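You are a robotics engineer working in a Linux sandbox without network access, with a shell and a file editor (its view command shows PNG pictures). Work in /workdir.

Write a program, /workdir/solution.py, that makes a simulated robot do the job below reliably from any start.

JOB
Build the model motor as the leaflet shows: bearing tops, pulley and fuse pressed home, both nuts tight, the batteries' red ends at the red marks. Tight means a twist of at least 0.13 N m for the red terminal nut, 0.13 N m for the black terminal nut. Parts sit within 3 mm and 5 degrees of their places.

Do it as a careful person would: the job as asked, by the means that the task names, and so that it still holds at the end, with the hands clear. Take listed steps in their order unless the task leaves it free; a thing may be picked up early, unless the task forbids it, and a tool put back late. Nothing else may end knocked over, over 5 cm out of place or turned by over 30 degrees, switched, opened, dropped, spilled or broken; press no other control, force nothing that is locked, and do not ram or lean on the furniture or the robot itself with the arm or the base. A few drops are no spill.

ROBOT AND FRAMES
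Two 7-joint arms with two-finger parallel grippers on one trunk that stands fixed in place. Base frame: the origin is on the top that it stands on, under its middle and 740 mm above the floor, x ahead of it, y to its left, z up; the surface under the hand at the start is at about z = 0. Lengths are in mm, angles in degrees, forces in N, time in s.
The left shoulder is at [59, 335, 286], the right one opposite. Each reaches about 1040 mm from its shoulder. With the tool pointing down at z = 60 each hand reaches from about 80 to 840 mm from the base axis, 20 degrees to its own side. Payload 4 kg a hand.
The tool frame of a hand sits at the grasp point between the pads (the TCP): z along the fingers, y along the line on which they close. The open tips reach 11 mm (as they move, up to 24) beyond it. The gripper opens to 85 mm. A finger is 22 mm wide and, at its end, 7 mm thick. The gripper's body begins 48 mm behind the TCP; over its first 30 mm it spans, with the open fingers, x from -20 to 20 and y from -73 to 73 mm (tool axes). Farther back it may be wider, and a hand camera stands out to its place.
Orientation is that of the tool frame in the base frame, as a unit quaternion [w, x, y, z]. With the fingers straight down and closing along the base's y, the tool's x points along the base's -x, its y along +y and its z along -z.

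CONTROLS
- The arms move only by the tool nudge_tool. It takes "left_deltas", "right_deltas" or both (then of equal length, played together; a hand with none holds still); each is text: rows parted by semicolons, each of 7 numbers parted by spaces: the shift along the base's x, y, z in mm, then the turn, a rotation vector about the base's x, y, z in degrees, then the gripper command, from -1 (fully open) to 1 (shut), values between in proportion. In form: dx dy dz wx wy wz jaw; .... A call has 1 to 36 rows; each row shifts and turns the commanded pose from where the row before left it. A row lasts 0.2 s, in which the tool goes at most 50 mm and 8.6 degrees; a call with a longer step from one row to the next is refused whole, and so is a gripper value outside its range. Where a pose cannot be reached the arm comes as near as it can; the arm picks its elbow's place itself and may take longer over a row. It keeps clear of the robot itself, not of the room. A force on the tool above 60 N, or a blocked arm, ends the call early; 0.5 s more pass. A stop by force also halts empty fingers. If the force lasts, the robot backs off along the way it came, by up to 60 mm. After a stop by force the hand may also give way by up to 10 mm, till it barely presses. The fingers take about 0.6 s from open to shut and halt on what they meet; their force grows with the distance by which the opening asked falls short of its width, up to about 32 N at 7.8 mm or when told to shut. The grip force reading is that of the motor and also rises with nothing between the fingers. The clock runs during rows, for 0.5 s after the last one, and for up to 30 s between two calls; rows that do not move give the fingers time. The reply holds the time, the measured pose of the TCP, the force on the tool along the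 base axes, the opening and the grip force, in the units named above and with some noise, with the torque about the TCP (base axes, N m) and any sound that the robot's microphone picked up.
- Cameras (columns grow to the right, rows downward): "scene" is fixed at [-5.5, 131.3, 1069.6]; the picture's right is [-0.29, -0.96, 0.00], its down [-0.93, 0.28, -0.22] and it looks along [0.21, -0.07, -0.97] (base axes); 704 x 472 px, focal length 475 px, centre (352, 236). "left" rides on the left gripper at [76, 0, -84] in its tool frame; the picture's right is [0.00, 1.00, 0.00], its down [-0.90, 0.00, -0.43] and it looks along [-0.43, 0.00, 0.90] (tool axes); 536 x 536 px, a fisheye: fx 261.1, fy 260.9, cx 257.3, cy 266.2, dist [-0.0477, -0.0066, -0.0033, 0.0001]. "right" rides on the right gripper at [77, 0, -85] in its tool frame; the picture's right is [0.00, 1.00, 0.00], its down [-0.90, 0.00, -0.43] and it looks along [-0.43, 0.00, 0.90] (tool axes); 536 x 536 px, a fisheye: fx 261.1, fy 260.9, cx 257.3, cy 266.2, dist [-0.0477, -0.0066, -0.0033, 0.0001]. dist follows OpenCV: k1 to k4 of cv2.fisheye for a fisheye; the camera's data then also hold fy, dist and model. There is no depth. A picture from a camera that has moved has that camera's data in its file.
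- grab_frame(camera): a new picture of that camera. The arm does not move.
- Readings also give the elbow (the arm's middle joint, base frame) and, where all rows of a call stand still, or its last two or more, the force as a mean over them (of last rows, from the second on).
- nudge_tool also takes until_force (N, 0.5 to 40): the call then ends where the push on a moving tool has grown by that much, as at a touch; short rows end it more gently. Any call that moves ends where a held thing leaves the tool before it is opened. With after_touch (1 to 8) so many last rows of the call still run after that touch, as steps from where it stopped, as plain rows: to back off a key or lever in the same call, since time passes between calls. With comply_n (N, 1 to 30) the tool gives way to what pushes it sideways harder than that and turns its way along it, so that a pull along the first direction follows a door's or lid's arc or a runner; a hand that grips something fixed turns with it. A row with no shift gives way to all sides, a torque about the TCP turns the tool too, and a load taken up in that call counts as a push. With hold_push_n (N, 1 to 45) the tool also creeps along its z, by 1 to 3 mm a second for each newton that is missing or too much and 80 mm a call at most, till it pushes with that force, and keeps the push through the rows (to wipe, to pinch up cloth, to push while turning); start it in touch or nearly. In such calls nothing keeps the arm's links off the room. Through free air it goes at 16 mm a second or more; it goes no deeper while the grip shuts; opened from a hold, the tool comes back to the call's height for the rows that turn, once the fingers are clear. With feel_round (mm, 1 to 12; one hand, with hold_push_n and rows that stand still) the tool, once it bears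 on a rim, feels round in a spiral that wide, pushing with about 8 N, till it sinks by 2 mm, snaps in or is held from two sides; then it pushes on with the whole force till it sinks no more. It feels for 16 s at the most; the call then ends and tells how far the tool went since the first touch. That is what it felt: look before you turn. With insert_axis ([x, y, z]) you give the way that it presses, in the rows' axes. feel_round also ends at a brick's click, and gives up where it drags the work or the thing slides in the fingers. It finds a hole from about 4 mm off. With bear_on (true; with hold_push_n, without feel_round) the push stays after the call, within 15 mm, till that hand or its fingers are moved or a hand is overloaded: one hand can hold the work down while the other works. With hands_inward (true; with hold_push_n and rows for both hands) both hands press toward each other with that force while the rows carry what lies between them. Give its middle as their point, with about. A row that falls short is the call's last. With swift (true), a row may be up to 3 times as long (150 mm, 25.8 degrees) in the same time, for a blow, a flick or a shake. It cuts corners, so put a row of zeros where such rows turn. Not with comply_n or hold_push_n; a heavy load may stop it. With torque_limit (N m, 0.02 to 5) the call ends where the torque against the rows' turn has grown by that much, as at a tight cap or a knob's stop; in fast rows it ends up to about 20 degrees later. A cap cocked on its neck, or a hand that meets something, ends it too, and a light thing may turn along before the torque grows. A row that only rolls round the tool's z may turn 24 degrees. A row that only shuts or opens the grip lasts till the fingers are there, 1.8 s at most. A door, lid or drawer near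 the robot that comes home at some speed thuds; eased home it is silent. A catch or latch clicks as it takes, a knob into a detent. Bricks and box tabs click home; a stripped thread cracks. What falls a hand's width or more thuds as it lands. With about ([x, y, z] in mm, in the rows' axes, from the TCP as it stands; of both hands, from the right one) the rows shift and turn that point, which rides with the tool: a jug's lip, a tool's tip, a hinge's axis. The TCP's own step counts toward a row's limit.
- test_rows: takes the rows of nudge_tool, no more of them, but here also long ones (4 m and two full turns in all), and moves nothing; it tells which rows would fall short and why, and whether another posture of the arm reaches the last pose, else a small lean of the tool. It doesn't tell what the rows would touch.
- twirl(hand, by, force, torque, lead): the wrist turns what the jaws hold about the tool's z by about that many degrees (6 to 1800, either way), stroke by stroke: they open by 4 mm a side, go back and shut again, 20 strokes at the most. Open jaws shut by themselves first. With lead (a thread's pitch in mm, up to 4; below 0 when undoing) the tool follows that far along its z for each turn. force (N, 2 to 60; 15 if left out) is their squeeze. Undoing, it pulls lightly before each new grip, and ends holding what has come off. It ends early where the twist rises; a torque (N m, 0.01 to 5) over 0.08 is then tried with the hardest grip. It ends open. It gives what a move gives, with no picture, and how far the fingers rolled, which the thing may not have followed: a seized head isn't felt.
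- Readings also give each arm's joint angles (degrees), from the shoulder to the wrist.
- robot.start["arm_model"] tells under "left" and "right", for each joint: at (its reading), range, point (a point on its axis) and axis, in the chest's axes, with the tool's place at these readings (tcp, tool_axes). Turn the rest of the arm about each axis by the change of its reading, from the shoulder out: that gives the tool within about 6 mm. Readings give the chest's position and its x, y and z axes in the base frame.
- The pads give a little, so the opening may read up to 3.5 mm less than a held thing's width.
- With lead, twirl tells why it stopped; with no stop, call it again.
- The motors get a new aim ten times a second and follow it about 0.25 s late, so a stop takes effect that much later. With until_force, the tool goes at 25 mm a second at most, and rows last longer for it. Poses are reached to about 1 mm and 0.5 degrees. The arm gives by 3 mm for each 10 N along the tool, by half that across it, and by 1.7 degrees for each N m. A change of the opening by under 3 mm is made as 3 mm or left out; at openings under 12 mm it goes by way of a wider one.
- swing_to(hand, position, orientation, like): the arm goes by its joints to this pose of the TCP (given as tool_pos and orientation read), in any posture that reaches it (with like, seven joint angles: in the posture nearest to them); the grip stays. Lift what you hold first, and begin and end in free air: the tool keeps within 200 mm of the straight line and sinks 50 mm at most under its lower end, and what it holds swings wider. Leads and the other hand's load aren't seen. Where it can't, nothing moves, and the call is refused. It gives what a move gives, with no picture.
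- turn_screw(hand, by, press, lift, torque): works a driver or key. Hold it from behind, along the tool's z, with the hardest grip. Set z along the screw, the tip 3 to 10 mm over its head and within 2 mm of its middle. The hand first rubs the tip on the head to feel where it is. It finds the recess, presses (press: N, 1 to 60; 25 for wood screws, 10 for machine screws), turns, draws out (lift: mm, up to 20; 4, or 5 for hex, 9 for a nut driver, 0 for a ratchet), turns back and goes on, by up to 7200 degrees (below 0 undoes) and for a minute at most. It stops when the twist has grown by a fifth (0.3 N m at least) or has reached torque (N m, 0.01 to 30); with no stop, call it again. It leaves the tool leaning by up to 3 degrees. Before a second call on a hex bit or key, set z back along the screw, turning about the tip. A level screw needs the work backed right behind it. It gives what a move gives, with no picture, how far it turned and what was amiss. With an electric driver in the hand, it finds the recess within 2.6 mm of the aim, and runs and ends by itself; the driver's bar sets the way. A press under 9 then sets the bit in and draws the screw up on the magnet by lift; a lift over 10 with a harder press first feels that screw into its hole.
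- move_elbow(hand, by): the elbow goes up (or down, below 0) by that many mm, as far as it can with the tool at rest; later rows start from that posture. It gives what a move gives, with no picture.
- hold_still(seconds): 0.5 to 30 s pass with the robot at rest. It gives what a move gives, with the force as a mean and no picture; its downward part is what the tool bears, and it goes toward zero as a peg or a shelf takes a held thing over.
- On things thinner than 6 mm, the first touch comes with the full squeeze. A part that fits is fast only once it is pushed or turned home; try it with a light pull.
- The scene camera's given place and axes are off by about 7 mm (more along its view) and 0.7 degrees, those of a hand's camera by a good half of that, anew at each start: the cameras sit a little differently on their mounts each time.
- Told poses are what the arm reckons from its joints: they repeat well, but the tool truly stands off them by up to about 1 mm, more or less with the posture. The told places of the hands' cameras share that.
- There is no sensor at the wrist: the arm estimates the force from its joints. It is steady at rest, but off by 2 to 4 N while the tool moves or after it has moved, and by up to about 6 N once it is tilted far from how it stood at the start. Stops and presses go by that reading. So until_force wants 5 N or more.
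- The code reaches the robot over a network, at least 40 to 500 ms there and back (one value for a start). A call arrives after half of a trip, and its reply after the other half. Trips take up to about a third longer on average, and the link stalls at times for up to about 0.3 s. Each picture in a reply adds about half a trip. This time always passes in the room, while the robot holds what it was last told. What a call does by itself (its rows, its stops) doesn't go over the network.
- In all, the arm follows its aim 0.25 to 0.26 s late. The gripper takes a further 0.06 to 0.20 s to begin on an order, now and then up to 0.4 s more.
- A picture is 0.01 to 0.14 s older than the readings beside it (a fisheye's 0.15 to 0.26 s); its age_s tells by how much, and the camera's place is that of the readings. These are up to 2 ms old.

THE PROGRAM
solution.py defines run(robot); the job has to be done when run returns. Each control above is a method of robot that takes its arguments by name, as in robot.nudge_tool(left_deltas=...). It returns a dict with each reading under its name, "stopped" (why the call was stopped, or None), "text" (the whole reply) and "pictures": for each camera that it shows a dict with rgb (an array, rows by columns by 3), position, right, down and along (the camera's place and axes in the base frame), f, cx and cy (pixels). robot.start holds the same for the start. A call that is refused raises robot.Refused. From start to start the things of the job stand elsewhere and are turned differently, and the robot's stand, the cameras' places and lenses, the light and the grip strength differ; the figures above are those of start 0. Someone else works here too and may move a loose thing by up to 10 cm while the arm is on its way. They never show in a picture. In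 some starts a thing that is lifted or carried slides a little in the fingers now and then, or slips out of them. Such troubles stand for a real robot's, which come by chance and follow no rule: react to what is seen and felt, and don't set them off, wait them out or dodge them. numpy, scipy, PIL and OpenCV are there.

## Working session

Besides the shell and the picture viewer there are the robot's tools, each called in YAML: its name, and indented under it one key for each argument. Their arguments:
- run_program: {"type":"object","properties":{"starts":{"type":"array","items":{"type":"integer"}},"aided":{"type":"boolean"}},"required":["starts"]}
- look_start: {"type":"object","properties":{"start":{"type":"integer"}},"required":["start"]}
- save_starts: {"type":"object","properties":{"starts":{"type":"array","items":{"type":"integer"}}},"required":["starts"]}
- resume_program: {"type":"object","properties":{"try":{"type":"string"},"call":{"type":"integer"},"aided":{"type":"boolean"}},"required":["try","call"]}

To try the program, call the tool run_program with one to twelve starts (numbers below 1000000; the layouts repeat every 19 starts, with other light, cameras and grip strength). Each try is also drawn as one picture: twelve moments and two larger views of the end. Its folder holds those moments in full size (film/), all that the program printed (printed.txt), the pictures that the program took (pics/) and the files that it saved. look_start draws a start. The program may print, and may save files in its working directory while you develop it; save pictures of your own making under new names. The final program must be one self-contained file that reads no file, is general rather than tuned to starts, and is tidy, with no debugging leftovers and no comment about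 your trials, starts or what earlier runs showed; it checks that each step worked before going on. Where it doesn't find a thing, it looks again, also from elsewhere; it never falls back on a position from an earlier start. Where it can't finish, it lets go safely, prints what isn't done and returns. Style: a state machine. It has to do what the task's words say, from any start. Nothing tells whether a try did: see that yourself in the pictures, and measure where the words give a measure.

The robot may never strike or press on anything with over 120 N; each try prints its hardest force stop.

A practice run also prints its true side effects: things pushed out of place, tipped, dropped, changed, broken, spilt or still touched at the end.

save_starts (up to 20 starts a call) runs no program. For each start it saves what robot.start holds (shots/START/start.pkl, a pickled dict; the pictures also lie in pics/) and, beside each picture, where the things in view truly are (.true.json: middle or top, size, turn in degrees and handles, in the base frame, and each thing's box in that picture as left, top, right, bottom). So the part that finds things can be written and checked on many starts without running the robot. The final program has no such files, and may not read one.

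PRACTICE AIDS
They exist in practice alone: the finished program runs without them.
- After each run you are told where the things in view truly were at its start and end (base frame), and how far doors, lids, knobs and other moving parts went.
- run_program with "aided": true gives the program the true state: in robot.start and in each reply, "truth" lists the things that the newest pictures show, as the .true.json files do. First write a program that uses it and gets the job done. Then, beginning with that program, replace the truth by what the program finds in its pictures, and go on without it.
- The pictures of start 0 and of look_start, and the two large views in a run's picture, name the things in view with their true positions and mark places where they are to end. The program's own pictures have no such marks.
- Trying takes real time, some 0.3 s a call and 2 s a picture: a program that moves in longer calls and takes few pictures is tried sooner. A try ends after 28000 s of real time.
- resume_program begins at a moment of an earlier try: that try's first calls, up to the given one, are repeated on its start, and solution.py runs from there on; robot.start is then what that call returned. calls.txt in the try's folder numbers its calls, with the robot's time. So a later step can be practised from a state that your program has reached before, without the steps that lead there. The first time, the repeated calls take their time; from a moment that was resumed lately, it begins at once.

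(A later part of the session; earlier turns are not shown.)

```bash
cd /workdir && for s in 20 21 32; do echo "--- $s"; tail -22 runs/011_start$s/log.txt | cut -c1-260; done
```

```text
--- 20
[0 0s] == survey None
[72 68s] == take_stock None
[72 68s] stock [('brush holder', 0.53, array([ 284., -160.,   30.]))] []
[82 77s] stock [] []
[82 77s] == choose None
[82 78s] plan yoke ('left', 0.7, 17.499999999999996, 31.499999999999996, [1, 0], array([-0. , 29.6, 39.1]))
[82 78s] == sight yoke
[87 81s] refind (0.6, array([434.4, 219.1,  27.3]), array([0.9, 0.3]), 0, 4.5)
[87 81s] plan yoke ('left', 0.68, 17.499999999999996, 31.499999999999996, [0, 0], array([-0. , 29.6, 39.1]))
[87 81s] == pick yoke
[87 81s] Traceback (most recent call last):
  File "/workdir/dev.py", line 68, in main
    job.run(st)
    ~~~~~~~^^^^
  File "/workdir/core.py", line 1784, in run
    state = state()
  File "/workdir/core.py", line 1871, in pick
    self.room.travel(arm, backed(plan.pick.frame @ plan.grasp, HOVER), plan.pick.joints)
                          ^^^^^^
NameError: name 'backed' is not defined

--- 21
[0 0s] == survey None
[64 52s] TROUBLE the base is not to be seen
--- 32
[0 0s] == survey None
[92 80s] == take_stock None
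[92 80s] stock [] []
[92 80s] == choose None
[92 81s] plan yoke ('left', 0.7, 17.499999999999996, 31.499999999999996, [1, 0], array([-0. , 29.6, 39.1]))
[92 81s] == sight yoke
[97 89s] refind (0.67, array([432.8, 128.2,  27.2]), array([1.7, 0.9]), 1, 4.5)
[97 89s] plan yoke ('left', 0.67, 17.499999999999996, 31.499999999999996, [1, 0], array([-0. , 29.6, 39.1]))
[97 89s] == pick yoke
[97 89s] Traceback (most recent call last):
  File "/workdir/dev.py", line 68, in main
    job.run(st)
    ~~~~~~~^^^^
  File "/workdir/core.py", line 1784, in run
    state = state()
  File "/workdir/core.py", line 1871, in pick
    self.room.travel(arm, backed(plan.pick.frame @ plan.grasp, HOVER), plan.pick.joints)
                          ^^^^^^
NameError: name 'backed' is not defined
```

```bash
cd /workdir; ls; wc -l src/*.py; cat src/a_geom.py src/b_kin.py src/c_shape.py
```

```text
__pycache__
build.py
core.py
dev.py
dimfit.py
exp.py
geo.py
lib0.py
lib1.py
mot.py
off.py
pics
py
runs
shots
solution.py
src
start0
tmp
truth.py
two
   95 src/a_geom.py
   97 src/b_kin.py
  225 src/c_shape.py
  258 src/d_view.py
  181 src/e_kit.py
  219 src/f_search.py
  159 src/g_arm.py
  180 src/h_room.py
  189 src/i_bench.py
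  154 src/j_grasp.py
  212 src/k_job.py
 1969 total
import itertools
from collections import namedtuple
from functools import cached_property, lru_cache

import cv2
import numpy as np
from scipy.optimize import least_squares
from scipy.spatial.distance import cdist
from scipy.spatial.transform import Rotation

# ---------------------------------------------------------------------------
# Geometry: poses are 4 x 4 matrices, lengths are in mm and angles in degrees
# ---------------------------------------------------------------------------

EX, EY, EZ = np.eye(3)


def unit(v):
    v = np.asarray(v, float)
    return v / np.maximum(np.linalg.norm(v, axis=-1, keepdims=True), 1e-12)


def turn(axis, angle):
    return Rotation.from_rotvec(unit(axis) * np.radians(angle)).as_matrix()


def pose(position=(0, 0, 0), rotation=None):
    out = np.eye(4)
    out[:3, 3] = position
    if rotation is not None:
        out[:3, :3] = rotation
    return out


def inverse(frame):
    rotation = frame[:3, :3].T
    return pose(-rotation @ frame[:3, 3], rotation)


def apply(frame, points):
    return np.asarray(points, float) @ frame[:3, :3].T + frame[:3, 3]


def shifted(frame, by):
    return pose(frame[:3, 3] + by, frame[:3, :3])


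def twist(vector):
    """The pose given by a shift (mm) and a rotation vector (radians)."""
    return pose(vector[:3], Rotation.from_rotvec(vector[3:]).as_matrix())


def rotvec(rotation):
    return Rotation.from_matrix(rotation).as_rotvec(degrees=True)


def gap(a, b):
    """Distance and angle between two poses."""
    return (float(np.linalg.norm(a[:3, 3] - b[:3, 3])),
            float(np.linalg.norm(rotvec(a[:3, :3] @ b[:3, :3].T))))


def axes(y, z):
    """The rotation whose z axis is z and whose y axis is nearest to y."""
    z = unit(z)
    x = unit(np.cross(y, z))
    return np.column_stack([x, np.cross(z, x), z])


def downward(yaw, lean=0.0):
    """Tool orientation: fingers down, turned by yaw, leaning away from the camera side."""
    return turn(EZ, yaw) @ turn(EY, -lean) @ np.diag([-1.0, 1.0, -1.0])


def heading(vector):
    return float(np.degrees(np.arctan2(vector[1], vector[0])))


def wrap(angle):
    return (angle + 180.0) % 360.0 - 180.0


def between(a, b, share):
    """The pose part of the way along the straight move from a to b."""
    rotation = Rotation.from_rotvec(share * rotvec(b[:3, :3] @ a[:3, :3].T), degrees=True)
    return pose(a[:3, 3] + share * (b[:3, 3] - a[:3, 3]), rotation.as_matrix() @ a[:3, :3])


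def slope(a, b=EZ):
    """The angle between two unit vectors."""
    return np.degrees(np.arccos(np.clip(np.dot(a, b), -1, 1)))


def corners(low, high):
    return np.array(list(itertools.product(*zip(low, high))), float)


# ---------------------------------------------------------------------------
# Arm kinematics
# ---------------------------------------------------------------------------

def spin(axis, angles):
    """Rotation matrices about one axis, for an array of angles in radians."""
    k = np.cross(np.eye(3), axis)
    return (np.eye(3) + np.sin(angles)[:, None, None] * k
            + (1 - np.cos(angles))[:, None, None] * (k @ k))


class Kinematics:
    """Forward and inverse kinematics of one arm, built from the robot's own arm model."""

    def __init__(self, model, chest):
        self.at = np.array(model["at"], float)
        self.limits = np.array(model["range"], float)
        self.points = apply(chest, model["point"])
        self.axes = unit(model["axis"]) @ chest[:3, :3].T
        tool = Rotation.from_matrix(np.array(model["tool_axes"]).T).as_matrix()
        self.tool = chest @ pose(model["tcp"], tool)
        tool, points, directions = (a[0] for a in self.forward(np.zeros((1, 7))))
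        self.signs = np.sign(directions[:, 1] + directions[:, 2])
        self.shoulder = np.array([*points[0, :2], points[1, 2]])
        self.upper = points[3, 2] - points[1, 2]
        self.fore = points[5, 2] - points[3, 2]
        self.hand = tool[2, 3] - points[5, 2]
        self.flange = tool[:3, :3]

    def forward(self, joints):
        """Tool poses, joint places and joint axes for rows of joint angles."""
        angles = np.radians(np.atleast_2d(joints) - self.at)
        frame = np.tile(np.eye(4), (len(angles), 1, 1))
        step = frame.copy()
        points, directions = [], []
        for i, (point, axis) in enumerate(zip(self.points, self.axes)):
            points.append(frame[:, :3, :3] @ point + frame[:, :3, 3])
            directions.append(frame[:, :3, :3] @ axis)
            step[:, :3, :3] = spin(axis, angles[:, i])
            step[:, :3, 3] = point - step[:, :3, :3] @ point
            frame = frame @ step
        return frame @ self.tool, np.stack(points, 1), np.stack(directions, 1)

    def postures(self, tools, swivels):
        """Joint angles for tool poses, the elbow swung out of the vertical plane by swivels.

        A pose that is out of reach gives NaN."""
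        tools = np.asarray(tools).reshape(-1, 4, 4)
        swivels = np.radians(np.broadcast_to(swivels, len(tools)))[:, None]
        reach = tools[:, :3, 3] - self.hand * tools[:, :3, 2] - self.shoulder
        length = np.linalg.norm(reach, axis=1, keepdims=True)
        line = reach / length
        along = (self.upper ** 2 - self.fore ** 2 + length ** 2) / (2 * length)
        height = np.sqrt(np.maximum(self.upper ** 2 - along ** 2, 1.0))
        side = unit(np.cross(line, EZ))
        up = np.cross(side, line)
        elbow = along * line + height * (np.cos(swivels) * up + np.sin(swivels) * side)
        ahead = np.where((elbow[:, :2] * line[:, :2]).sum(1) < 0, -1.0, 1.0)
        q1 = np.arctan2(ahead * elbow[:, 1], ahead * elbow[:, 0])
        q2 = np.arctan2(ahead * np.hypot(elbow[:, 0], elbow[:, 1]), elbow[:, 2])
        frame = spin(EZ, q1) @ spin(EY, q2)
        fore = np.einsum("nji,nj->ni", frame, reach - elbow)
        q3 = np.arctan2(fore[:, 1], fore[:, 0])
        q4 = np.arctan2(np.hypot(fore[:, 0], fore[:, 1]), fore[:, 2])
        frame = frame @ spin(EZ, q3) @ spin(EY, q4)
        wrist = frame.transpose(0, 2, 1) @ tools[:, :3, :3] @ self.flange.T
        flip = np.where(wrist[:, 0, 2] < -0.5 * np.abs(wrist[:, 1, 2]), -1.0, 1.0)
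        q5 = np.arctan2(flip * wrist[:, 1, 2], flip * wrist[:, 0, 2])
        q6 = flip * np.arccos(np.clip(wrist[:, 2, 2], -1, 1))
        q7 = np.arctan2(flip * wrist[:, 2, 1], -flip * wrist[:, 2, 0])
        joints = np.degrees(np.stack([q1, q2, q3, q4, q5, q6, q7], 1)) * self.signs
        joints, error = self.follow(joints, tools)
        joints[error > 0.5] = np.nan
        return joints

    def follow(self, joints, tools, rounds=3):
        """Move joints by the least amount that puts the tool at the given poses."""
        joints = np.array(joints, float).reshape(-1, 7)
        tools = np.asarray(tools).reshape(-1, 4, 4)
        for i in range(rounds + 1):
            now, points, directions = self.forward(joints)
            rotation = Rotation.from_matrix(tools[:, :3, :3] @ now[:, :3, :3].transpose(0, 2, 1))
            error = np.hstack([tools[:, :3, 3] - now[:, :3, 3], 300 * rotation.as_rotvec()])
            if i == rounds:
                break
            lever = now[:, None, :3, 3] - points
            jacobian = np.concatenate([np.cross(directions, lever), 300 * directions], 2)
            normal = jacobian.transpose(0, 2, 1) @ jacobian + 25 * np.eye(6)
            step = (jacobian @ np.linalg.solve(normal, error[..., None]))[..., 0]
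            joints += np.clip(np.degrees(step), -20, 20)
        return joints, np.linalg.norm(error, axis=1)

    def slack(self, joints):
        """How far each joint is from the nearer end of its range."""
        return np.minimum(joints - self.limits[:, 0], self.limits[:, 1] - joints)


# ---------------------------------------------------------------------------
# Solid models: unions of boxes and cylinders, with their edges and skin
# ---------------------------------------------------------------------------

def ticks(low, high, spacing):
    count = max(1, int(round((high - low) / spacing)))
    return low + (np.arange(count) + 0.5) * (high - low) / count


class Box:
    """A box between the given x, y and z bounds; its upright edges may be rounded."""

    def __init__(self, x, y, z, colour, corner=0.0):
        self.low, self.high = np.sort(np.array([x, y, z], float), axis=1).T
        self.colour, self.corner = colour, corner

    def contains(self, points, margin=0.0):
        inside = ((points > self.low - margin) & (points < self.high + margin)).all(-1)
        if self.corner:
            out = np.maximum(self.low + self.corner - points, points - self.high + self.corner)
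            inside &= np.linalg.norm(np.maximum(out[..., :2], 0), axis=-1) < self.corner + margin
        return inside

    def edges(self, spacing):
        """Rows of (point, normal of one face, normal of the other)."""
        rows, eye, ends = [], np.eye(3), (self.low, self.high)
        for a in range(2 if self.corner else 3):
            b, c = (a + 1) % 3, (a + 2) % 3
            for i, j in np.ndindex(2, 2):
                for t in ticks(self.low[a] + self.corner, self.high[a] - self.corner, spacing):
                    rows.append([eye[a] * t + eye[b] * ends[i][b] + eye[c] * ends[j][c],
                                 eye[b] * (2 * i - 1), eye[c] * (2 * j - 1)])
        if self.corner:
            middle, half = (self.low + self.high) / 2, (self.high - self.low) / 2
            for angle in ticks(0, 2 * np.pi, np.pi / 4):
                out = np.array([np.cos(angle), np.sin(angle), 0])
                point = middle + np.sign(out) * (half - self.corner) + out * self.corner
                rows += [[point + EZ * half * side, out, EZ * side] for side in (-1, 1)]
        return rows

    def skin(self, spacing):
        """Rows of (point, normal)."""
        rows, eye = [], np.eye(3)
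        for a in range(3):
            b, c = (a + 1) % 3, (a + 2) % 3
            for u in ticks(self.low[b], self.high[b], spacing):
                for v in ticks(self.low[c], self.high[c], spacing):
                    rows += [[eye[a] * end[a] + eye[b] * u + eye[c] * v, eye[a] * side]
                             for end, side in ((self.low, -1), (self.high, 1))]
        return rows


class Cylinder:
    """A cylinder along the x, y or z axis (0, 1 or 2) through a point."""

    def __init__(self, axis, span, radius, colour, through=(0, 0, 0)):
        self.axis, self.radius, self.colour = axis, radius, colour
        self.across = [(axis + 1) % 3, (axis + 2) % 3]
        self.middle = np.array(through, float)
        self.middle[axis] = np.mean(span)
        half = np.full(3, float(radius))
        half[axis] = abs(span[1] - span[0]) / 2
        self.low, self.high = self.middle - half, self.middle + half

    def contains(self, points):
        radial = np.linalg.norm((points - self.middle)[..., self.across], axis=-1)
        along = points[..., self.axis]
        return (radial < self.radius) & (along > self.low[self.axis]) & (along < self.high[self.axis])

    def spokes(self, radius, spacing):
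        angles = ticks(0, 2 * np.pi, min(spacing / radius, 0.8))
        out = np.zeros((len(angles), 3))
        out[:, self.across] = np.column_stack([np.cos(angles), np.sin(angles)])
        return out

    def faces(self):
        axis = np.eye(3)[self.axis]
        return [(self.middle + axis * (self.high - self.middle) * side, axis * side) for side in (-1, 1)]

    def edges(self, spacing):
        return [[centre + out * self.radius, out, normal]
                for centre, normal in self.faces() for out in self.spokes(self.radius, spacing)]

    def skin(self, spacing):
        axis = np.eye(3)[self.axis]
        rows = [[self.middle + axis * (t - self.middle[self.axis]) + out * self.radius, out]
                for t in ticks(self.low[self.axis], self.high[self.axis], spacing)
                for out in self.spokes(self.radius, spacing)]
        return rows + [[centre + out * radius, normal] for centre, normal in self.faces()
                       for radius in ticks(0, self.radius, spacing)
                       for out in self.spokes(radius, spacing)]

    def flanks(self, eye, spacing):
        """Points and normals on the two lines where sight from the eye grazes the cylinder."""
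        axis = np.eye(3)[self.axis]
        toward = (eye - self.middle) * (1 - axis)
        cosine = min(self.radius / max(np.linalg.norm(toward), 1e-6), 1.0)
        toward = unit(toward)
        sideways = np.cross(axis, toward) * np.sqrt(1 - cosine ** 2)
        along = ticks(self.low[self.axis], self.high[self.axis], spacing) - self.middle[self.axis]
        normals = np.repeat([cosine * toward + sideways, cosine * toward - sideways], len(along), 0)
        return self.middle + np.tile(along, 2)[:, None] * axis + self.radius * normals, normals


def walls(centre, inner, thickness, z, colour):
    """The four walls round a rectangular pocket."""
    (x, y), a, b = centre, inner[0] / 2, inner[1] / 2
    t = thickness
    return ([Box((x + s * a, x + s * (a + t)), (y - b, y + b), z, colour) for s in (-1, 1)]
            + [Box((x - a - t, x + a + t), (y + s * b, y + s * (b + t)), z, colour) for s in (-1, 1)])


def disc(centre, radius, normal, colour):
    """A round patch on a face: a printed dot or the mouth of a hole."""
    axis = int(np.argmax(np.abs(normal)))
    return Cylinder(axis, (centre[axis], centre[axis] + 0.04 * normal[axis]), radius, colour, centre)


class Shape:
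    """A union of solids, with sample points on its edges and on its skin."""

    def __init__(self, solids, spacing=2.0):
        self.solids, self.spacing = solids, spacing
        self.colours = np.array([s.colour for s in solids])
        self.bounds = np.array([[s.low, s.high] for s in solids])
        self.low, self.high = self.bounds[:, 0].min(0), self.bounds[:, 1].max(0)
        self.middle = (self.low + self.high) / 2
        self.radius = float(np.linalg.norm(self.high - self.middle))

    def owner(self, points):
        """Index of the solid that holds each point, or -1."""
        found = np.full(points.shape[:-1], -1)
        for i, solid in enumerate(self.solids):
            found[solid.contains(points)] = i
        return found

    @cached_property
    def edges(self):
        """Points where the union has a crease or changes colour, tangents, and ways out."""
        rows = [s.edges(self.spacing) for s in self.solids]
        index = np.repeat(np.arange(len(rows)), [len(r) for r in rows])
        point, first, second = np.array(sum(rows, [])).transpose(1, 0, 2)
        a, b, c = (self.owner(point + 0.1 * side) for side in (first - second, second - first, first + second))
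        convex = (a < 0) & (b < 0) & (c < 0)
        concave = (c >= 0) & ((a < 0) != (b < 0))
        seam = (c < 0) & ((a < 0) != (b < 0)) & (self.colours[np.maximum(a, b)] != self.colours[index])
        free = (first + second) * (c < 0)[:, None] + (first - second) * ((a < 0) * 1 - (b < 0))[:, None]
        keep = convex | concave | seam
        return point[keep], np.cross(first, second)[keep], unit(free)[keep]

    @cached_property
    def skin(self):
        """Points on the surface, their normals and their colours."""
        rows = [s.skin(1.5 * self.spacing) for s in self.solids]
        point, normal = np.array(sum(rows, [])).transpose(1, 0, 2)
        under = self.owner(point - 0.01 * normal)
        keep = (self.owner(point + 0.01 * normal) < 0) & (under >= 0)
        return point[keep], normal[keep], self.colours[under[keep]]

    @cached_property
    def cloud(self):
        return np.vstack([self.edges[0], self.skin[0]])

    def entries(self, eye, way, margin=0.0):
        """For rays eye + t * way: the t at which each enters each solid (inf if it does not),
        and the axis of the flat face that it enters by (3 for a cylinder's side)."""
        way = np.where(np.abs(way) < 1e-9, 1e-9, way)
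        near, far = [], []
        for k in range(3):
            a = (self.bounds[:, 0, k] - margin - eye[k]) / way[:, k, None]
            b = (self.bounds[:, 1, k] + margin - eye[k]) / way[:, k, None]
            near.append(np.minimum(a, b))
            far.append(np.maximum(a, b))
        enter = np.maximum(np.maximum(near[0], near[1]), near[2])
        leave = np.minimum(np.minimum(far[0], far[1]), far[2])
        face = np.where(enter == near[0], 0, np.where(enter == near[1], 1, 2))
        for i, s in enumerate(self.solids):
            if isinstance(s, Cylinder):
                start, flat = (eye - s.middle)[s.across], way[:, s.across]
                square = (flat ** 2).sum(1)
                nearest = -(flat @ start) / square
                half = np.sqrt(np.maximum(nearest ** 2 - (start @ start - (s.radius + margin) ** 2) / square, 0))
                face[nearest - half > enter[:, i], i] = 3
                enter[:, i] = np.maximum(enter[:, i], nearest - half)
                leave[:, i] = np.minimum(leave[:, i], nearest + half)
            elif s.corner:
                inside = eye + way * (enter[:, i] + 0.3 * np.minimum(leave[:, i] - enter[:, i], 0.005))[:, None]
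                middle = eye + way * ((enter[:, i] + leave[:, i]) / 2)[:, None]
                leave[~(s.contains(inside, margin) | s.contains(middle, margin)), i] = -1
        return np.where((enter < leave) & (leave > 0), enter, np.inf), face

    def hides(self, eye, points, margin=0.0):
        """Which points are hidden from the eye by this shape, grown by a margin."""
        return self.entries(eye, points - eye, margin)[0].min(1) < 1

    def cast(self, eye, points):
        """Colour and normal of the surface seen in the direction of each point ('' for none)."""
        way = points - eye
        enter, face = self.entries(eye, way)
        rows, first = np.arange(len(way)), enter.argmin(1)
        enter, face = enter[rows, first], face[rows, first]
        hit = np.isfinite(enter)
        normal = -np.sign(way) * np.vstack([np.eye(3), np.zeros(3)])[face]
        for i, s in enumerate(self.solids):
            side = hit & (first == i) & (face == 3)
            if side.any():
                normal[side] = unit((eye + enter[side, None] * way[side] - s.middle) * (np.arange(3) != s.axis))
        return np.where(hit, self.colours[first], ""), normal

    def outline(self, eye):
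        """The edge samples seen from the eye: points, tangents and directions across the edge."""
        point, tangent, free = ([v] for v in self.edges)
        for s in self.solids:
            if isinstance(s, Cylinder):
                flank, normal = s.flanks(eye, self.spacing)
                point.append(flank)
                free.append(normal)
                tangent.append(np.tile(np.eye(3)[s.axis], (len(flank), 1)))
        point, free, tangent = map(np.concatenate, (point, free, tangent))
        seen = ~self.hides(eye, point + 0.1 * free)
        point, free, tangent = point[seen], free[seen], tangent[seen]
        across = unit(np.cross(tangent, point - eye))
        return point, tangent, across * np.where((across * free).sum(1) < 0, -1.0, 1.0)[:, None]
```

```bash
cd /workdir; cat src/d_view.py src/e_kit.py
```

```text
# ---------------------------------------------------------------------------
# Pictures, and fitting a shape's pose to the edges in them
# ---------------------------------------------------------------------------

SHINY = {"metal", "steel", "core", "brass", "hole"}

# Each material: boxes of hue (degrees), saturation and brightness (1 is the picture's median).
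ANY = (-99, 399)
COPPER = (10, 35), (0.42, 2), (0.15, 9)
STEEL = [(ANY, (-1, 0.08), ANY), (ANY, (-1, 0.45), (-1, 0.6))]
COLOURS = {
    "red": [((-20, 14), (0.3, 2), (0.12, 9))],
    "sleeve": [((0, 22), (0.3, 2), (0.15, 9))],
    "copper": [COPPER],
    "orange": [((17, 43), (0.3, 2), (0.55, 9))],
    "brown": [((8, 50), (0.14, 0.6), (-1, 1.05))],
    "yellow": [((38, 72), (0.24, 2), (0.6, 9))],
    "brass": [((38, 72), (0.26, 2), (0.2, 9))],
    "green": [((135, 178), (0.3, 2), (0.1, 9))],
    "blue": [((211, 240), (0.4, 2), (0.1, 9))],
    "cream": [((15, 80), (0.04, 0.33), (0.7, 9)), (ANY, (-1, 0.12), (1.2, 9))],
    "white": [(ANY, (-1, 0.08), (0.5, 9)), (ANY, (-1, 0.16), (1.3, 9))],
    "dark": [(ANY, (-1, 0.38), (-1, 0.45)), (ANY, (-1, 0.06), (-1, 0.85))],
    "table": [((190, 225), (0.06, 0.4), (0.3, 9))],
    "steel": STEEL,
    "core": STEEL + [COPPER],
}


def sample(image, pixels):
    """Bilinear look-up of an image at an array of pixel positions."""
    flat = pixels.reshape(-1, 2).astype(np.float32)
    padded = np.resize(flat, (len(flat) // 256 + 1, 256, 2))
    values = cv2.remap(image, padded, None, cv2.INTER_LINEAR, borderMode=cv2.BORDER_REPLICATE)
    values = values.reshape(-1, *image.shape[2:])[:len(flat)]
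    return values.reshape(*pixels.shape[:-1], *image.shape[2:])


def camera_pose(picture):
    directions = np.column_stack([picture["right"], picture["down"], picture["along"]])
    return pose(picture["position"], Rotation.from_matrix(directions).as_matrix())


class Lens:
    """How a camera really sits, as against what the robot tells."""

    def __init__(self):
        self.correction = np.eye(4)


class View:
    """One picture, with the camera's pose and the things that may block its sight."""

    def __init__(self, picture, lens, blockers=()):
        self.image = np.asarray(picture["rgb"], np.float32)
        self.told, self.lens, self.blockers = camera_pose(picture), lens, blockers
        self.focal = np.array([picture["f"], picture.get("fy", picture["f"])], float)
        self.centre = np.array([picture["cx"], picture["cy"]], float)
        self.fisheye = picture.get("model") == "fisheye"
        self.maps = {}
        self.bend = np.append(np.array(picture.get("dist", np.zeros(4)), float)[::-1], 1.0)

    @property
    def camera(self):
        return self.told @ self.lens.correction

    @property
    def eye(self):
        return self.camera[:3, 3]

    @cached_property
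    def tones(self):
        """Hue, saturation and relative brightness of each pixel."""
        height, width = self.image.shape[:2]
        grey = self.image[int(0.82 * height):int(0.93 * height), int(0.41 * width):int(0.56 * width)].mean((0, 1))
        balanced = (self.image + 3) * (grey[1] / grey) ** (0.6 * self.fisheye)
        hue, saturation, value = cv2.split(cv2.cvtColor(balanced, cv2.COLOR_RGB2HSV))
        usual = np.median(value[self.clear > 0.5])
        return (hue + 60) % 360 - 60, saturation, value / usual

    @cached_property
    def clear(self):
        """1 for the pixels that show the room, 0 for those that show the hand or nothing."""
        height, width = self.image.shape[:2]
        pixels = np.dstack(np.meshgrid(np.arange(2, width, 4), np.arange(2, height, 4))).astype(float)
        seen = self.sees(self.eye + 400 * self.rays(pixels.reshape(-1, 2))).reshape(pixels.shape[:2])
        return cv2.resize(cv2.erode(seen.astype(np.float32), np.ones((3, 3))), (width, height))

    def likeness(self, colour):
        """How much each pixel looks like a material, from 0 to 1; unseen pixels are undecided."""
        if colour not in self.maps:
            like = np.max([np.prod([np.clip(np.minimum(tone - low, high - tone) / softness + 0.5, 0, 1)
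                                    for tone, (low, high), softness in zip(self.tones, box, (8, 0.08, 0.25))], 0)
                           for box in COLOURS[colour]], 0)
            self.maps[colour] = like * self.clear + 0.3 * (1 - self.clear)
        return self.maps[colour]

    @cached_property
    def roughness(self):
        """How sharply the picture changes at each pixel: small on the bare table and tray floors."""
        level = np.log(cv2.GaussianBlur(self.image, None, 1.0) + 15)
        return np.hypot(*(cv2.Sobel(level, -1, d, 1 - d) / 8 for d in (0, 1))).max(2)

    def project(self, points):
        local = apply(inverse(self.camera), points)
        if not self.fisheye:
            return self.centre + self.focal * local[..., :2] / np.maximum(local[..., 2:], 1e-6)
        radius = np.maximum(np.hypot(local[..., :1], local[..., 1:2]), 1e-9)
        angle = np.minimum(np.arctan2(radius, local[..., 2:]), 1.5)
        return self.centre + self.focal * local[..., :2] * angle * np.polyval(self.bend, angle ** 2) / radius

    def rays(self, pixels):
        flat = (np.asarray(pixels, float) - self.centre) / self.focal
        if not self.fisheye:
            return unit(np.concatenate([flat, np.ones_like(flat[..., :1])], -1)) @ self.camera[:3, :3].T
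        bent = np.maximum(np.linalg.norm(flat, axis=-1, keepdims=True), 1e-9)
        angle = bent
        for _ in range(6):
            angle = np.minimum(bent / np.polyval(self.bend, angle ** 2), 1.5)
        return np.concatenate([flat * np.sin(angle) / bent, np.cos(angle)], -1) @ self.camera[:3, :3].T

    def at_height(self, pixels, z):
        rays = self.rays(pixels)
        return self.eye + rays * ((z - self.eye[2]) / np.minimum(rays[..., 2:], -1e-3))

    def in_picture(self, pixels, border=8):
        size = np.array(self.image.shape[1::-1])
        inside = ((pixels > border) & (pixels < size - 1 - border)).all(-1)
        if self.fisheye:
            inside &= np.linalg.norm(pixels - self.centre, axis=-1) < 0.49 * size[0] - border
        return inside

    def sees(self, points, others=()):
        """Which points are in the picture and not behind a blocker or one of the others."""
        seen = self.in_picture(self.project(points))
        for shape, frame, margin in [*self.blockers, *others]:
            back = inverse(frame)
            eye, local = apply(back, self.eye), apply(back, points)
            aside = np.linalg.norm(np.cross(unit(local - eye), shape.middle - eye), axis=1)
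            doubtful = seen & (aside < shape.radius + 2 * margin)
            if doubtful.any():
                seen[doubtful] = ~shape.hides(eye, local[doubtful], margin)
        return seen


def find_edges(image, pixels, normals, expected, reach):
    """Look along each normal for the nearest strong change in the expected direction of colour.

    Gives its offset in pixels and its strength."""
    steps = np.arange(-reach - 1.5, reach + 1.6, 0.5)
    along = np.column_stack([-normals[:, 1], normals[:, 0]])
    line = pixels[:, None] + steps[:, None] * normals[:, None]
    profile = sum(sample(image, line + k * along[:, None]) for k in (-1, 0, 1)) / 3
    profile = (profile * expected[:, None]).sum(2)
    rise = np.maximum(profile[:, 4:] + profile[:, 3:-1] - profile[:, 1:-3] - profile[:, :-4], 0) / 3
    before, here, after = rise[:, :-2], rise[:, 1:-1], rise[:, 2:]
    offsets = steps[3:-3]
    merit = np.where((here >= before) & (here > after), np.sqrt(here), 0) / (1 + (offsets / reach) ** 2)
    rows, best = np.arange(len(pixels)), merit.argmax(1)
    before, here, after = before[rows, best], here[rows, best], after[rows, best]
    fine = 0.25 * (before - after) / np.minimum(before - 2 * here + after, -1e-6)
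    return offsets[best] + np.clip(fine, -0.5, 0.5), np.where(merit[rows, best] > 0, here, 0)


def shade(normals, frame):
    """Rough brightness of faces that are lit from above."""
    return 0.58 + 0.42 * np.maximum(normals @ frame[2, :3], -0.3)


class Contour:
    """The edges and faces of a shape that one view should show at about a given pose."""

    def __init__(self, shape, frame, view, others=()):
        eye = apply(inverse(frame), view.eye)
        point, tangent, across = shape.outline(eye)
        keep = view.sees(apply(frame, point + 0.6 * across), others)
        self.view, self.point, self.tangent, self.across = view, point[keep], tangent[keep], across[keep]
        self.sides = [shape.cast(eye, self.point + s * self.across) for s in (-0.3, 0.3)]
        skin, normal, _ = shape.skin
        facing = (unit(eye - skin) * normal).sum(1) > 0.2
        facing[facing] = ~shape.hides(eye, (skin + 0.1 * normal)[facing])
        facing[facing] = view.sees(apply(frame, skin[facing]), others)
        self.skin, self.skin_normal, self.skin_colour = (v[facing] for v in shape.skin)

    def place(self, frame):
        """Points in space, their pixels, the normals in the picture, and the pixels that each
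        point moves along its normal for a shift along x, y and z."""
        points = apply(frame, self.point)
        pixels = self.view.project(points)
        rates = (self.view.project(points[:, None] + 0.1 * np.eye(3)) - pixels[:, None]) / 0.1
        along, across = (np.einsum("nk,nkp->np", v @ frame[:3, :3].T, rates) for v in (self.tangent, self.across))
        normals = unit(np.column_stack([-along[:, 1], along[:, 0]]))
        normals *= np.where((normals * across).sum(1) < 0, -1.0, 1.0)[:, None]
        return points, pixels, normals, np.einsum("nkp,np->nk", rates, normals)

    def contrast(self, frame, pixels, normals, reach):
        """The change of colour to be expected across each edge.

        Matt faces take the colour that the picture shows for their material, shaded by their
        slope; holes are darker; background and shiny faces are read from beside the edge."""
        image = self.view.image
        seen = sample(image, self.view.project(apply(frame, self.skin))) / shade(self.skin_normal, frame)[:, None]
        materials = {name: np.median(seen[self.skin_colour == name], axis=0)
                     for name in set(self.skin_colour) - SHINY}
        tones = []
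        for sign, (colour, normal) in zip((-1, 1), self.sides):
            tone = sample(image, pixels + sign * (1 + reach) * normals)
            for name, material in materials.items():
                tone[colour == name] = material * shade(normal[colour == name], frame)[:, None]
            tones.append(tone)
        for (colour, _), tone, other in zip(self.sides, tones, tones[::-1]):
            tone[colour == "hole"] = 0.45 * other[colour == "hole"]
        return tones[1] - tones[0]

    def measure(self, frame, pivot, reach):
        """For each edge sample: how it moves with the pose, with a spread of bright into dark and
        with a swelling of the shape; then its offset, its weight, and how plain it should be."""
        points, pixels, normals, rates = self.place(frame)
        contrast = self.contrast(frame, pixels, normals, reach)
        offsets, strength = find_edges(self.view.image, pixels, normals, unit(contrast), reach)
        expected = np.clip(np.linalg.norm(contrast, axis=1) / 30 - 0.3, 0, 1)
        jacobian = np.column_stack([rates, np.cross(points - pivot, rates),
                                    np.tanh(2 * unit(contrast).sum(1)), self.sides[1][0] == ""])
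        weights = expected * np.clip(strength / 15 - 0.15, 0, 1)
        return jacobian, offsets, weights, np.maximum(expected, 0.4 * jacobian[:, 7])


Fit = namedtuple("Fit", "frame support contours")


def fit(shape, frame, views, spread, reaches, others=(), prior=None, basis=np.eye(3)):
    """Move a shape onto the edges that the views show.

    spread holds three shifts and three turns, along and about the axes of basis, by which the
    pose may well differ from the prior; reaches are the search widths in pixels, round by round.
    support tells what share of the expected edges was found."""
    prior = frame if prior is None else prior
    contours = [c for c in (Contour(shape, frame, v, others) for v in views) if len(c.point) > 5]
    if not contours:
        return Fit(frame, 0.0, contours)
    both = np.kron(np.eye(2), basis)
    stiffness = np.diag(np.full(8, 15.0))
    stiffness[:6, :6] = both @ np.diag(np.r_[spread[:3], np.radians(spread[3:])] ** -2.0) @ both.T
    for reach in reaches:
        pivot = apply(frame, shape.middle)
        jacobian, offsets, weights, expected = map(
            np.concatenate, zip(*(c.measure(frame, pivot, reach) for c in contours)))
        home = np.r_[apply(prior, shape.middle) - pivot, np.radians(rotvec(prior[:3, :3] @ frame[:3, :3].T)), 0, 0]
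        step, misses = np.zeros(8), offsets
        for softness in (1.0, 0.6, 0.4, 0.3, 0.25, 0.25):
            weighted = jacobian.T * weights / (1 + (misses / (softness * reach)) ** 2)
            step = np.linalg.solve(weighted @ jacobian + stiffness, weighted @ offsets + stiffness @ home)
            misses = offsets - jacobian @ step
        frame = pose(pivot) @ twist(step[:6]) @ pose(-pivot) @ frame
    support = (np.minimum(2 * weights, expected) * np.exp(-misses ** 2)).sum() / (expected.sum() + 3)
    return Fit(frame, float(support), contours)


# ---------------------------------------------------------------------------
# The kit: its parts, how they may lie and be held, and the steps of the leaflet
# ---------------------------------------------------------------------------

FLOOR, PLATE = 3.0, 14.0
AXIS_Y, AXIS_Z = 26.0, 57.4
BOTH = (-1, 1)

UPRIGHT = np.eye(3)
ON_FACE, ON_EDGE, ON_HEAD = turn(EY, 90), turn(EX, 90), turn(EX, 180)
HALF_TURNS = [UPRIGHT, turn(EZ, 180)]
FLIPS = HALF_TURNS + [turn(EX, 180), turn(EY, 180)]


class Kind:
    """A kind of part.

    grips: (closing axis, x, y, z bounds) of the places where the pads may close on it;
    rests: the ways in which it may lie; alike: turns about its middle that leave it the same;
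    round_axis: the axis about which any turn leaves it the same."""

    def __init__(self, name, colour, solids, grips, rests, alike=(UPRIGHT,), round_axis=None, spacing=1.2):
        self.name, self.colour, self.shape = name, colour, Shape(solids, spacing)
        self.grips, self.rests, self.round_axis = grips, rests, round_axis
        self.waist = FLOOR + min(min(self.shape.high - self.shape.low) / 2, 16)
        middle = pose(self.shape.middle)
        self.alike = [middle @ pose(rotation=r) @ inverse(middle) for r in alike]

    @cached_property
    def lies(self):
        """For each rest, frames turned all ways about the vertical, the coloured faces over the origin."""
        step = min(np.degrees(3 * self.shape.spacing / self.shape.radius), 10)
        anchor = self.shape.skin[0][self.shape.skin[2] == self.colour].mean(0)
        lies = []
        for rest in self.rests:
            first = self.resting(rest, (0, 0, 0))
            first = shifted(first, -apply(first, anchor) * (1, 1, 0))
            same = [gap(self.nearest(pose(rotation=turn(EZ, a)) @ first, first), first)[1] < 1 for a in (90, 180)]
            span = 1 if same[0] else 180 if same[1] else 360
            lies.append([pose(rotation=turn(EZ, yaw)) @ first for yaw in ticks(0, span, step)])
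        return lies

    def spins(self, frame):
        """The frame turned about the part's round axis, if it has one; a lying part keeps y near level."""
        if self.round_axis is None:
            return [frame]
        axis, angles = frame[:3, :3] @ self.round_axis, range(0, 360, 15)
        if abs(axis[2]) < 0.9:
            frame = self.spun(frame, np.cross(EZ, axis))
            angles = [a + b for a in (0, 180) for b in (0, 4, -4, 8, -8, 15, -15, 24, -24)]
        return [frame @ pose(rotation=turn(self.round_axis, angle)) for angle in angles]

    def variants(self, frame):
        """All frames that describe the part standing at this frame."""
        return [spin for a in self.alike for spin in self.spins(frame @ a)]

    def spun(self, frame, y):
        """The frame turned about the round axis till its y axis is nearest to y."""
        local = y @ frame[:3, :3]
        angle = np.degrees(np.arctan2(np.cross(EY, local) @ self.round_axis, local[1]))
        return frame @ pose(rotation=turn(self.round_axis, angle))

    def nearest(self, frame, goal):
        """Of all frames that describe the part standing at frame, the one most like goal."""
        frames = [frame @ a for a in self.alike]
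        if self.round_axis is not None:
            frames = [self.spun(f, goal[:3, 1]) for f in frames]
        return min(frames, key=lambda f: gap(f, goal)[1])

    def foot(self, frame):
        """The height of the part's lowest point."""
        return float((self.shape.cloud @ frame[2, :3]).min() + frame[2, 3])

    def resting(self, rotation, position):
        """The frame of the part with its middle over a position and its lowest point on it."""
        drop = self.foot(pose(rotation=rotation))
        return pose(np.array(position, float) - [*(rotation @ self.shape.middle)[:2], drop], rotation)


def yoke_side(s):
    return ([Box((-19.8, 19.8), (35.5 * s, 38.2 * s), (0, 45), "steel"),
             Box((-17.8, 17.8), (22.5 * s, 33.5 * s), (3.2, 28.5), "dark")]
            + walls((0, 28 * s), (35.6, 11), 1.7, (3.2, 37.8), "dark"))


def magnet(name, colour):
    bounds = (-17, 17), (-5, 5), (0, 30)
    return Kind(name, colour, [Box(*bounds, colour)], [(1, *bounds), (0, *bounds)],
                [UPRIGHT, ON_EDGE, ON_FACE], FLIPS)


def nut(name, colour):
    return Kind(name, colour, [Cylinder(2, (0, 14.4), 9.2, colour), disc((0, 0, 14.4), 2.6, EZ, "hole"),
                       disc((0, 0, 0), 2.6, -EZ, "hole")],
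                [(1, (0, 0), (-9.2, 9.2), (0, 14.4))],
                [UPRIGHT, ON_FACE, turn(EY, 45)], [UPRIGHT, ON_HEAD], EZ, 1.0)


BASE = Kind(
    "base", "cream",
    [Box((-107.5, 107.5), (-74.5, 74.5), (0, PLATE), "cream", 8)]
    + walls((-24, AXIS_Y), (41, 78), 2.4, (PLATE, 18), "cream")
    + [wall for s in BOTH for wall in walls((62 * s, AXIS_Y), (10.8, 24.8), 2.7, (PLATE, 23), "cream")]
    + [wall for y in (62, -10) for wall in walls((32, y), (17, 17), 2.4, (PLATE, 18), "cream")]
    + [Cylinder(2, (PLATE, 67), 2.3, "metal", (32, y, 0)) for y in (62, -10)]
    + [wall for x in (-68, -6) for wall in walls((x, -52), (52.4, 28), 2.4, (PLATE, 22.6), "dark")]
    + [Box((x - 26.2, x + 26.2), (-66, -38), (PLATE, PLATE + 0.3), "dark") for x in (-68, -6)]
    + walls((56, -52), (15.6, 4.2), 2.5, (PLATE, 21.7), "dark")
    + [disc((52, 62, PLATE), 4.8, EZ, "red"), disc((52, -10, PLATE), 4.8, EZ, "dark")],
    [], [UPRIGHT], spacing=2.5)
YOKE = Kind("yoke", "steel", [Box((-19.8, 19.8), (-35.5, 35.5), (0, 3.2), "steel")] + yoke_side(1) + yoke_side(-1),
            [(1, (-20, 20), (-38.3, 38.3), (0, 45)), (1, (-19, 19), (20.8, 38.3), (3, 38)),
             (0, (-19.8, 19.8), (21, 38), (3, 38))],
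            [UPRIGHT, ON_FACE, ON_EDGE, ON_HEAD], HALF_TURNS, spacing=1.8)
RED_MAGNET, BLUE_MAGNET = magnet("red magnet", "red"), magnet("blue magnet", "blue")
POST = Kind("bearing post", "blue",
            [Box((-5, 5), (-12, 12), (0, 9.2), "blue"), Box((-7, 7), (-16, 16), (9.2, 40.3), "blue")]
            + [Box((-7, 7), (3.2 * s, 16 * s), (40.3, 47), "blue") for s in BOTH]
            + [Cylinder(2, (47, 52.8), 2.1, "blue", (0, 10 * s, 0)) for s in BOTH],
            [(axis, (-7, 7), (-16, 16), (9.2, 47)) for axis in (0, 1)],
            [UPRIGHT, ON_FACE, ON_EDGE], HALF_TURNS)
ARMATURE = Kind("armature", "copper",
                [Cylinder(0, (-47, 110), 2.8, "metal"), Cylinder(0, (-18, 18), 18.9, "core"),
                 Cylinder(0, (-22, 22), 13.5, "copper"), Cylinder(0, (22, 46.2), 3.9, "sleeve"),
                 Cylinder(0, (46.2, 66.2), 7.9, "copper"), Cylinder(0, (-28, -25), 6, "white"),
                 Cylinder(0, (73.5, 76.5), 6, "white"), Cylinder(0, (94.5, 96.5), 5, "metal")],
                [(1, (25, 46), (-4, 4), (0, 0)), (1, (47, 66), (-8, 8), (0, 0))],
                [UPRIGHT, turn(EY, 8)], round_axis=EX, spacing=1.5)
TOP = Kind("bearing top", "white",
           [Box((-6.5, 6.5), (-16.3, 16.3), (0, 12), "white", 4.7)]
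           + [disc((0, 10 * s, 6 + 6 * t), 2.25, t * EZ, "hole") for s in BOTH for t in BOTH],
           [(1, (-2, 2), (-16.3, 16.3), (0, 12)), (0, (-6.5, 6.5), (-11, 11), (0, 12))],
           [UPRIGHT, ON_FACE], FLIPS, spacing=1.0)
PULLEY = Kind("pulley", "orange",
              [Cylinder(2, (0, 3.5), 16, "orange"), Cylinder(2, (3.5, 9.7), 13, "orange"),
               Cylinder(2, (9.7, 13.2), 16, "orange"), disc((0, 0, 13.2), 3.4, EZ, "hole"),
               disc((0, 0, 0), 3.4, -EZ, "hole")],
              [(1, (0, 0), (-16, 16), (0, 13.2))], [UPRIGHT, ON_FACE], [UPRIGHT, ON_HEAD], EZ)
HOLDER = Kind("brush holder", "brown",
              walls((0, 0), (5.8, 5.8), 5.1, (0, 48), "brown")
              + [Box((-4, 4), (8, 19.8), (39.5, 47.3), "brass"), Box((-3, 3), (19.8, 27), (40.5, 46.6), "dark")],
              [(0, (-8, 8), (-8, 8), (0, 48)), (1, (-8, 8), (-8, 8), (0, 38))],
              [UPRIGHT, ON_FACE, ON_FACE.T, ON_EDGE, turn(EX, -65)])
RED_NUT, BLACK_NUT = nut("red nut", "red"), nut("black nut", "dark")
FUSE = Kind("fuse", "yellow", [Box((-9.4, 9.4), (-2.7, 2.7), (0, 12.2), "yellow"),
                     Box((-7.3, 7.3), (-1.5, 1.5), (-6.6, 0), "metal")],
            [(axis, (-9.4, 9.4), (-2.7, 2.7), (0, 12.2)) for axis in (0, 1)],
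            [ON_EDGE, UPRIGHT, ON_HEAD, ON_FACE], HALF_TURNS, spacing=0.8)
BATTERY = Kind("battery", "green", [Cylinder(0, (-23.4, 11.3), 12.9, "green"), Cylinder(0, (11.3, 23.4), 12.9, "red"),
                           Cylinder(0, (23.4, 25.8), 2.5, "metal")],
               [(1, (-23, 23), (-13, 13), (0, 0))], [UPRIGHT, ON_FACE.T], round_axis=EX, spacing=1.5)

# The two stands that hold the armature in its tray, in the frame of the armature lying on them.
STANDS = Shape([Box((x - 4, x + 4), (-15, 15), (-24, 5), "dark") for x in (-36, 86)])

# seat: the part's frame on the base; depth: how far it slides in, along way; host: the step whose
# part takes it; finish: what is still to be done once it is there; drop: how far short of its
# seat it is let go.
Step = namedtuple("Step", "name kind seat depth host finish way drop", defaults=(None, None, -EZ, 0.0))

STEPS = [
    Step("yoke", YOKE, pose((-24, AXIS_Y, PLATE)), 4.0),
    Step("red magnet", RED_MAGNET, pose((-24, AXIS_Y + 28, 42.5)), 9.3, "yoke"),
    Step("blue magnet", BLUE_MAGNET, pose((-24, AXIS_Y - 28, 42.5)), 9.3, "yoke"),
    Step("rear post", POST, pose((-62, AXIS_Y, PLATE)), 9.0),
    Step("front post", POST, pose((62, AXIS_Y, PLATE)), 9.0),
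    Step("armature", ARMATURE, pose((-24.2, AXIS_Y, AXIS_Z)), 6.5),
    Step("rear bearing top", TOP, pose((-62, AXIS_Y, 61)), 6.0, "rear post", "press"),
    Step("front bearing top", TOP, pose((62, AXIS_Y, 61)), 6.0, "front post", "press"),
    Step("pulley", PULLEY, pose((72.5, AXIS_Y, AXIS_Z), ON_FACE), 13.0, "armature", "press", -EX),
    Step("red side brush holder", HOLDER, pose((32, 62, PLATE), turn(EZ, 180)), 53.0),
    Step("black side brush holder", HOLDER, pose((32, -10, PLATE)), 53.0),
    Step("red nut", RED_NUT, pose((32, 62, 62)), 5.0, None, "screw"),
    Step("black nut", BLACK_NUT, pose((32, -10, 62)), 5.0, None, "screw"),
    Step("fuse", FUSE, pose((56, -52, 21.7)), 6.6, None, "press"),
    Step("rear battery", BATTERY, pose((-69.2, -52, 27.2)), 8.4, drop=2.0),
    Step("front battery", BATTERY, pose((-7.2, -52, 27.2)), 8.4, drop=2.0),
]
STEP = {step.name: step for step in STEPS}
```

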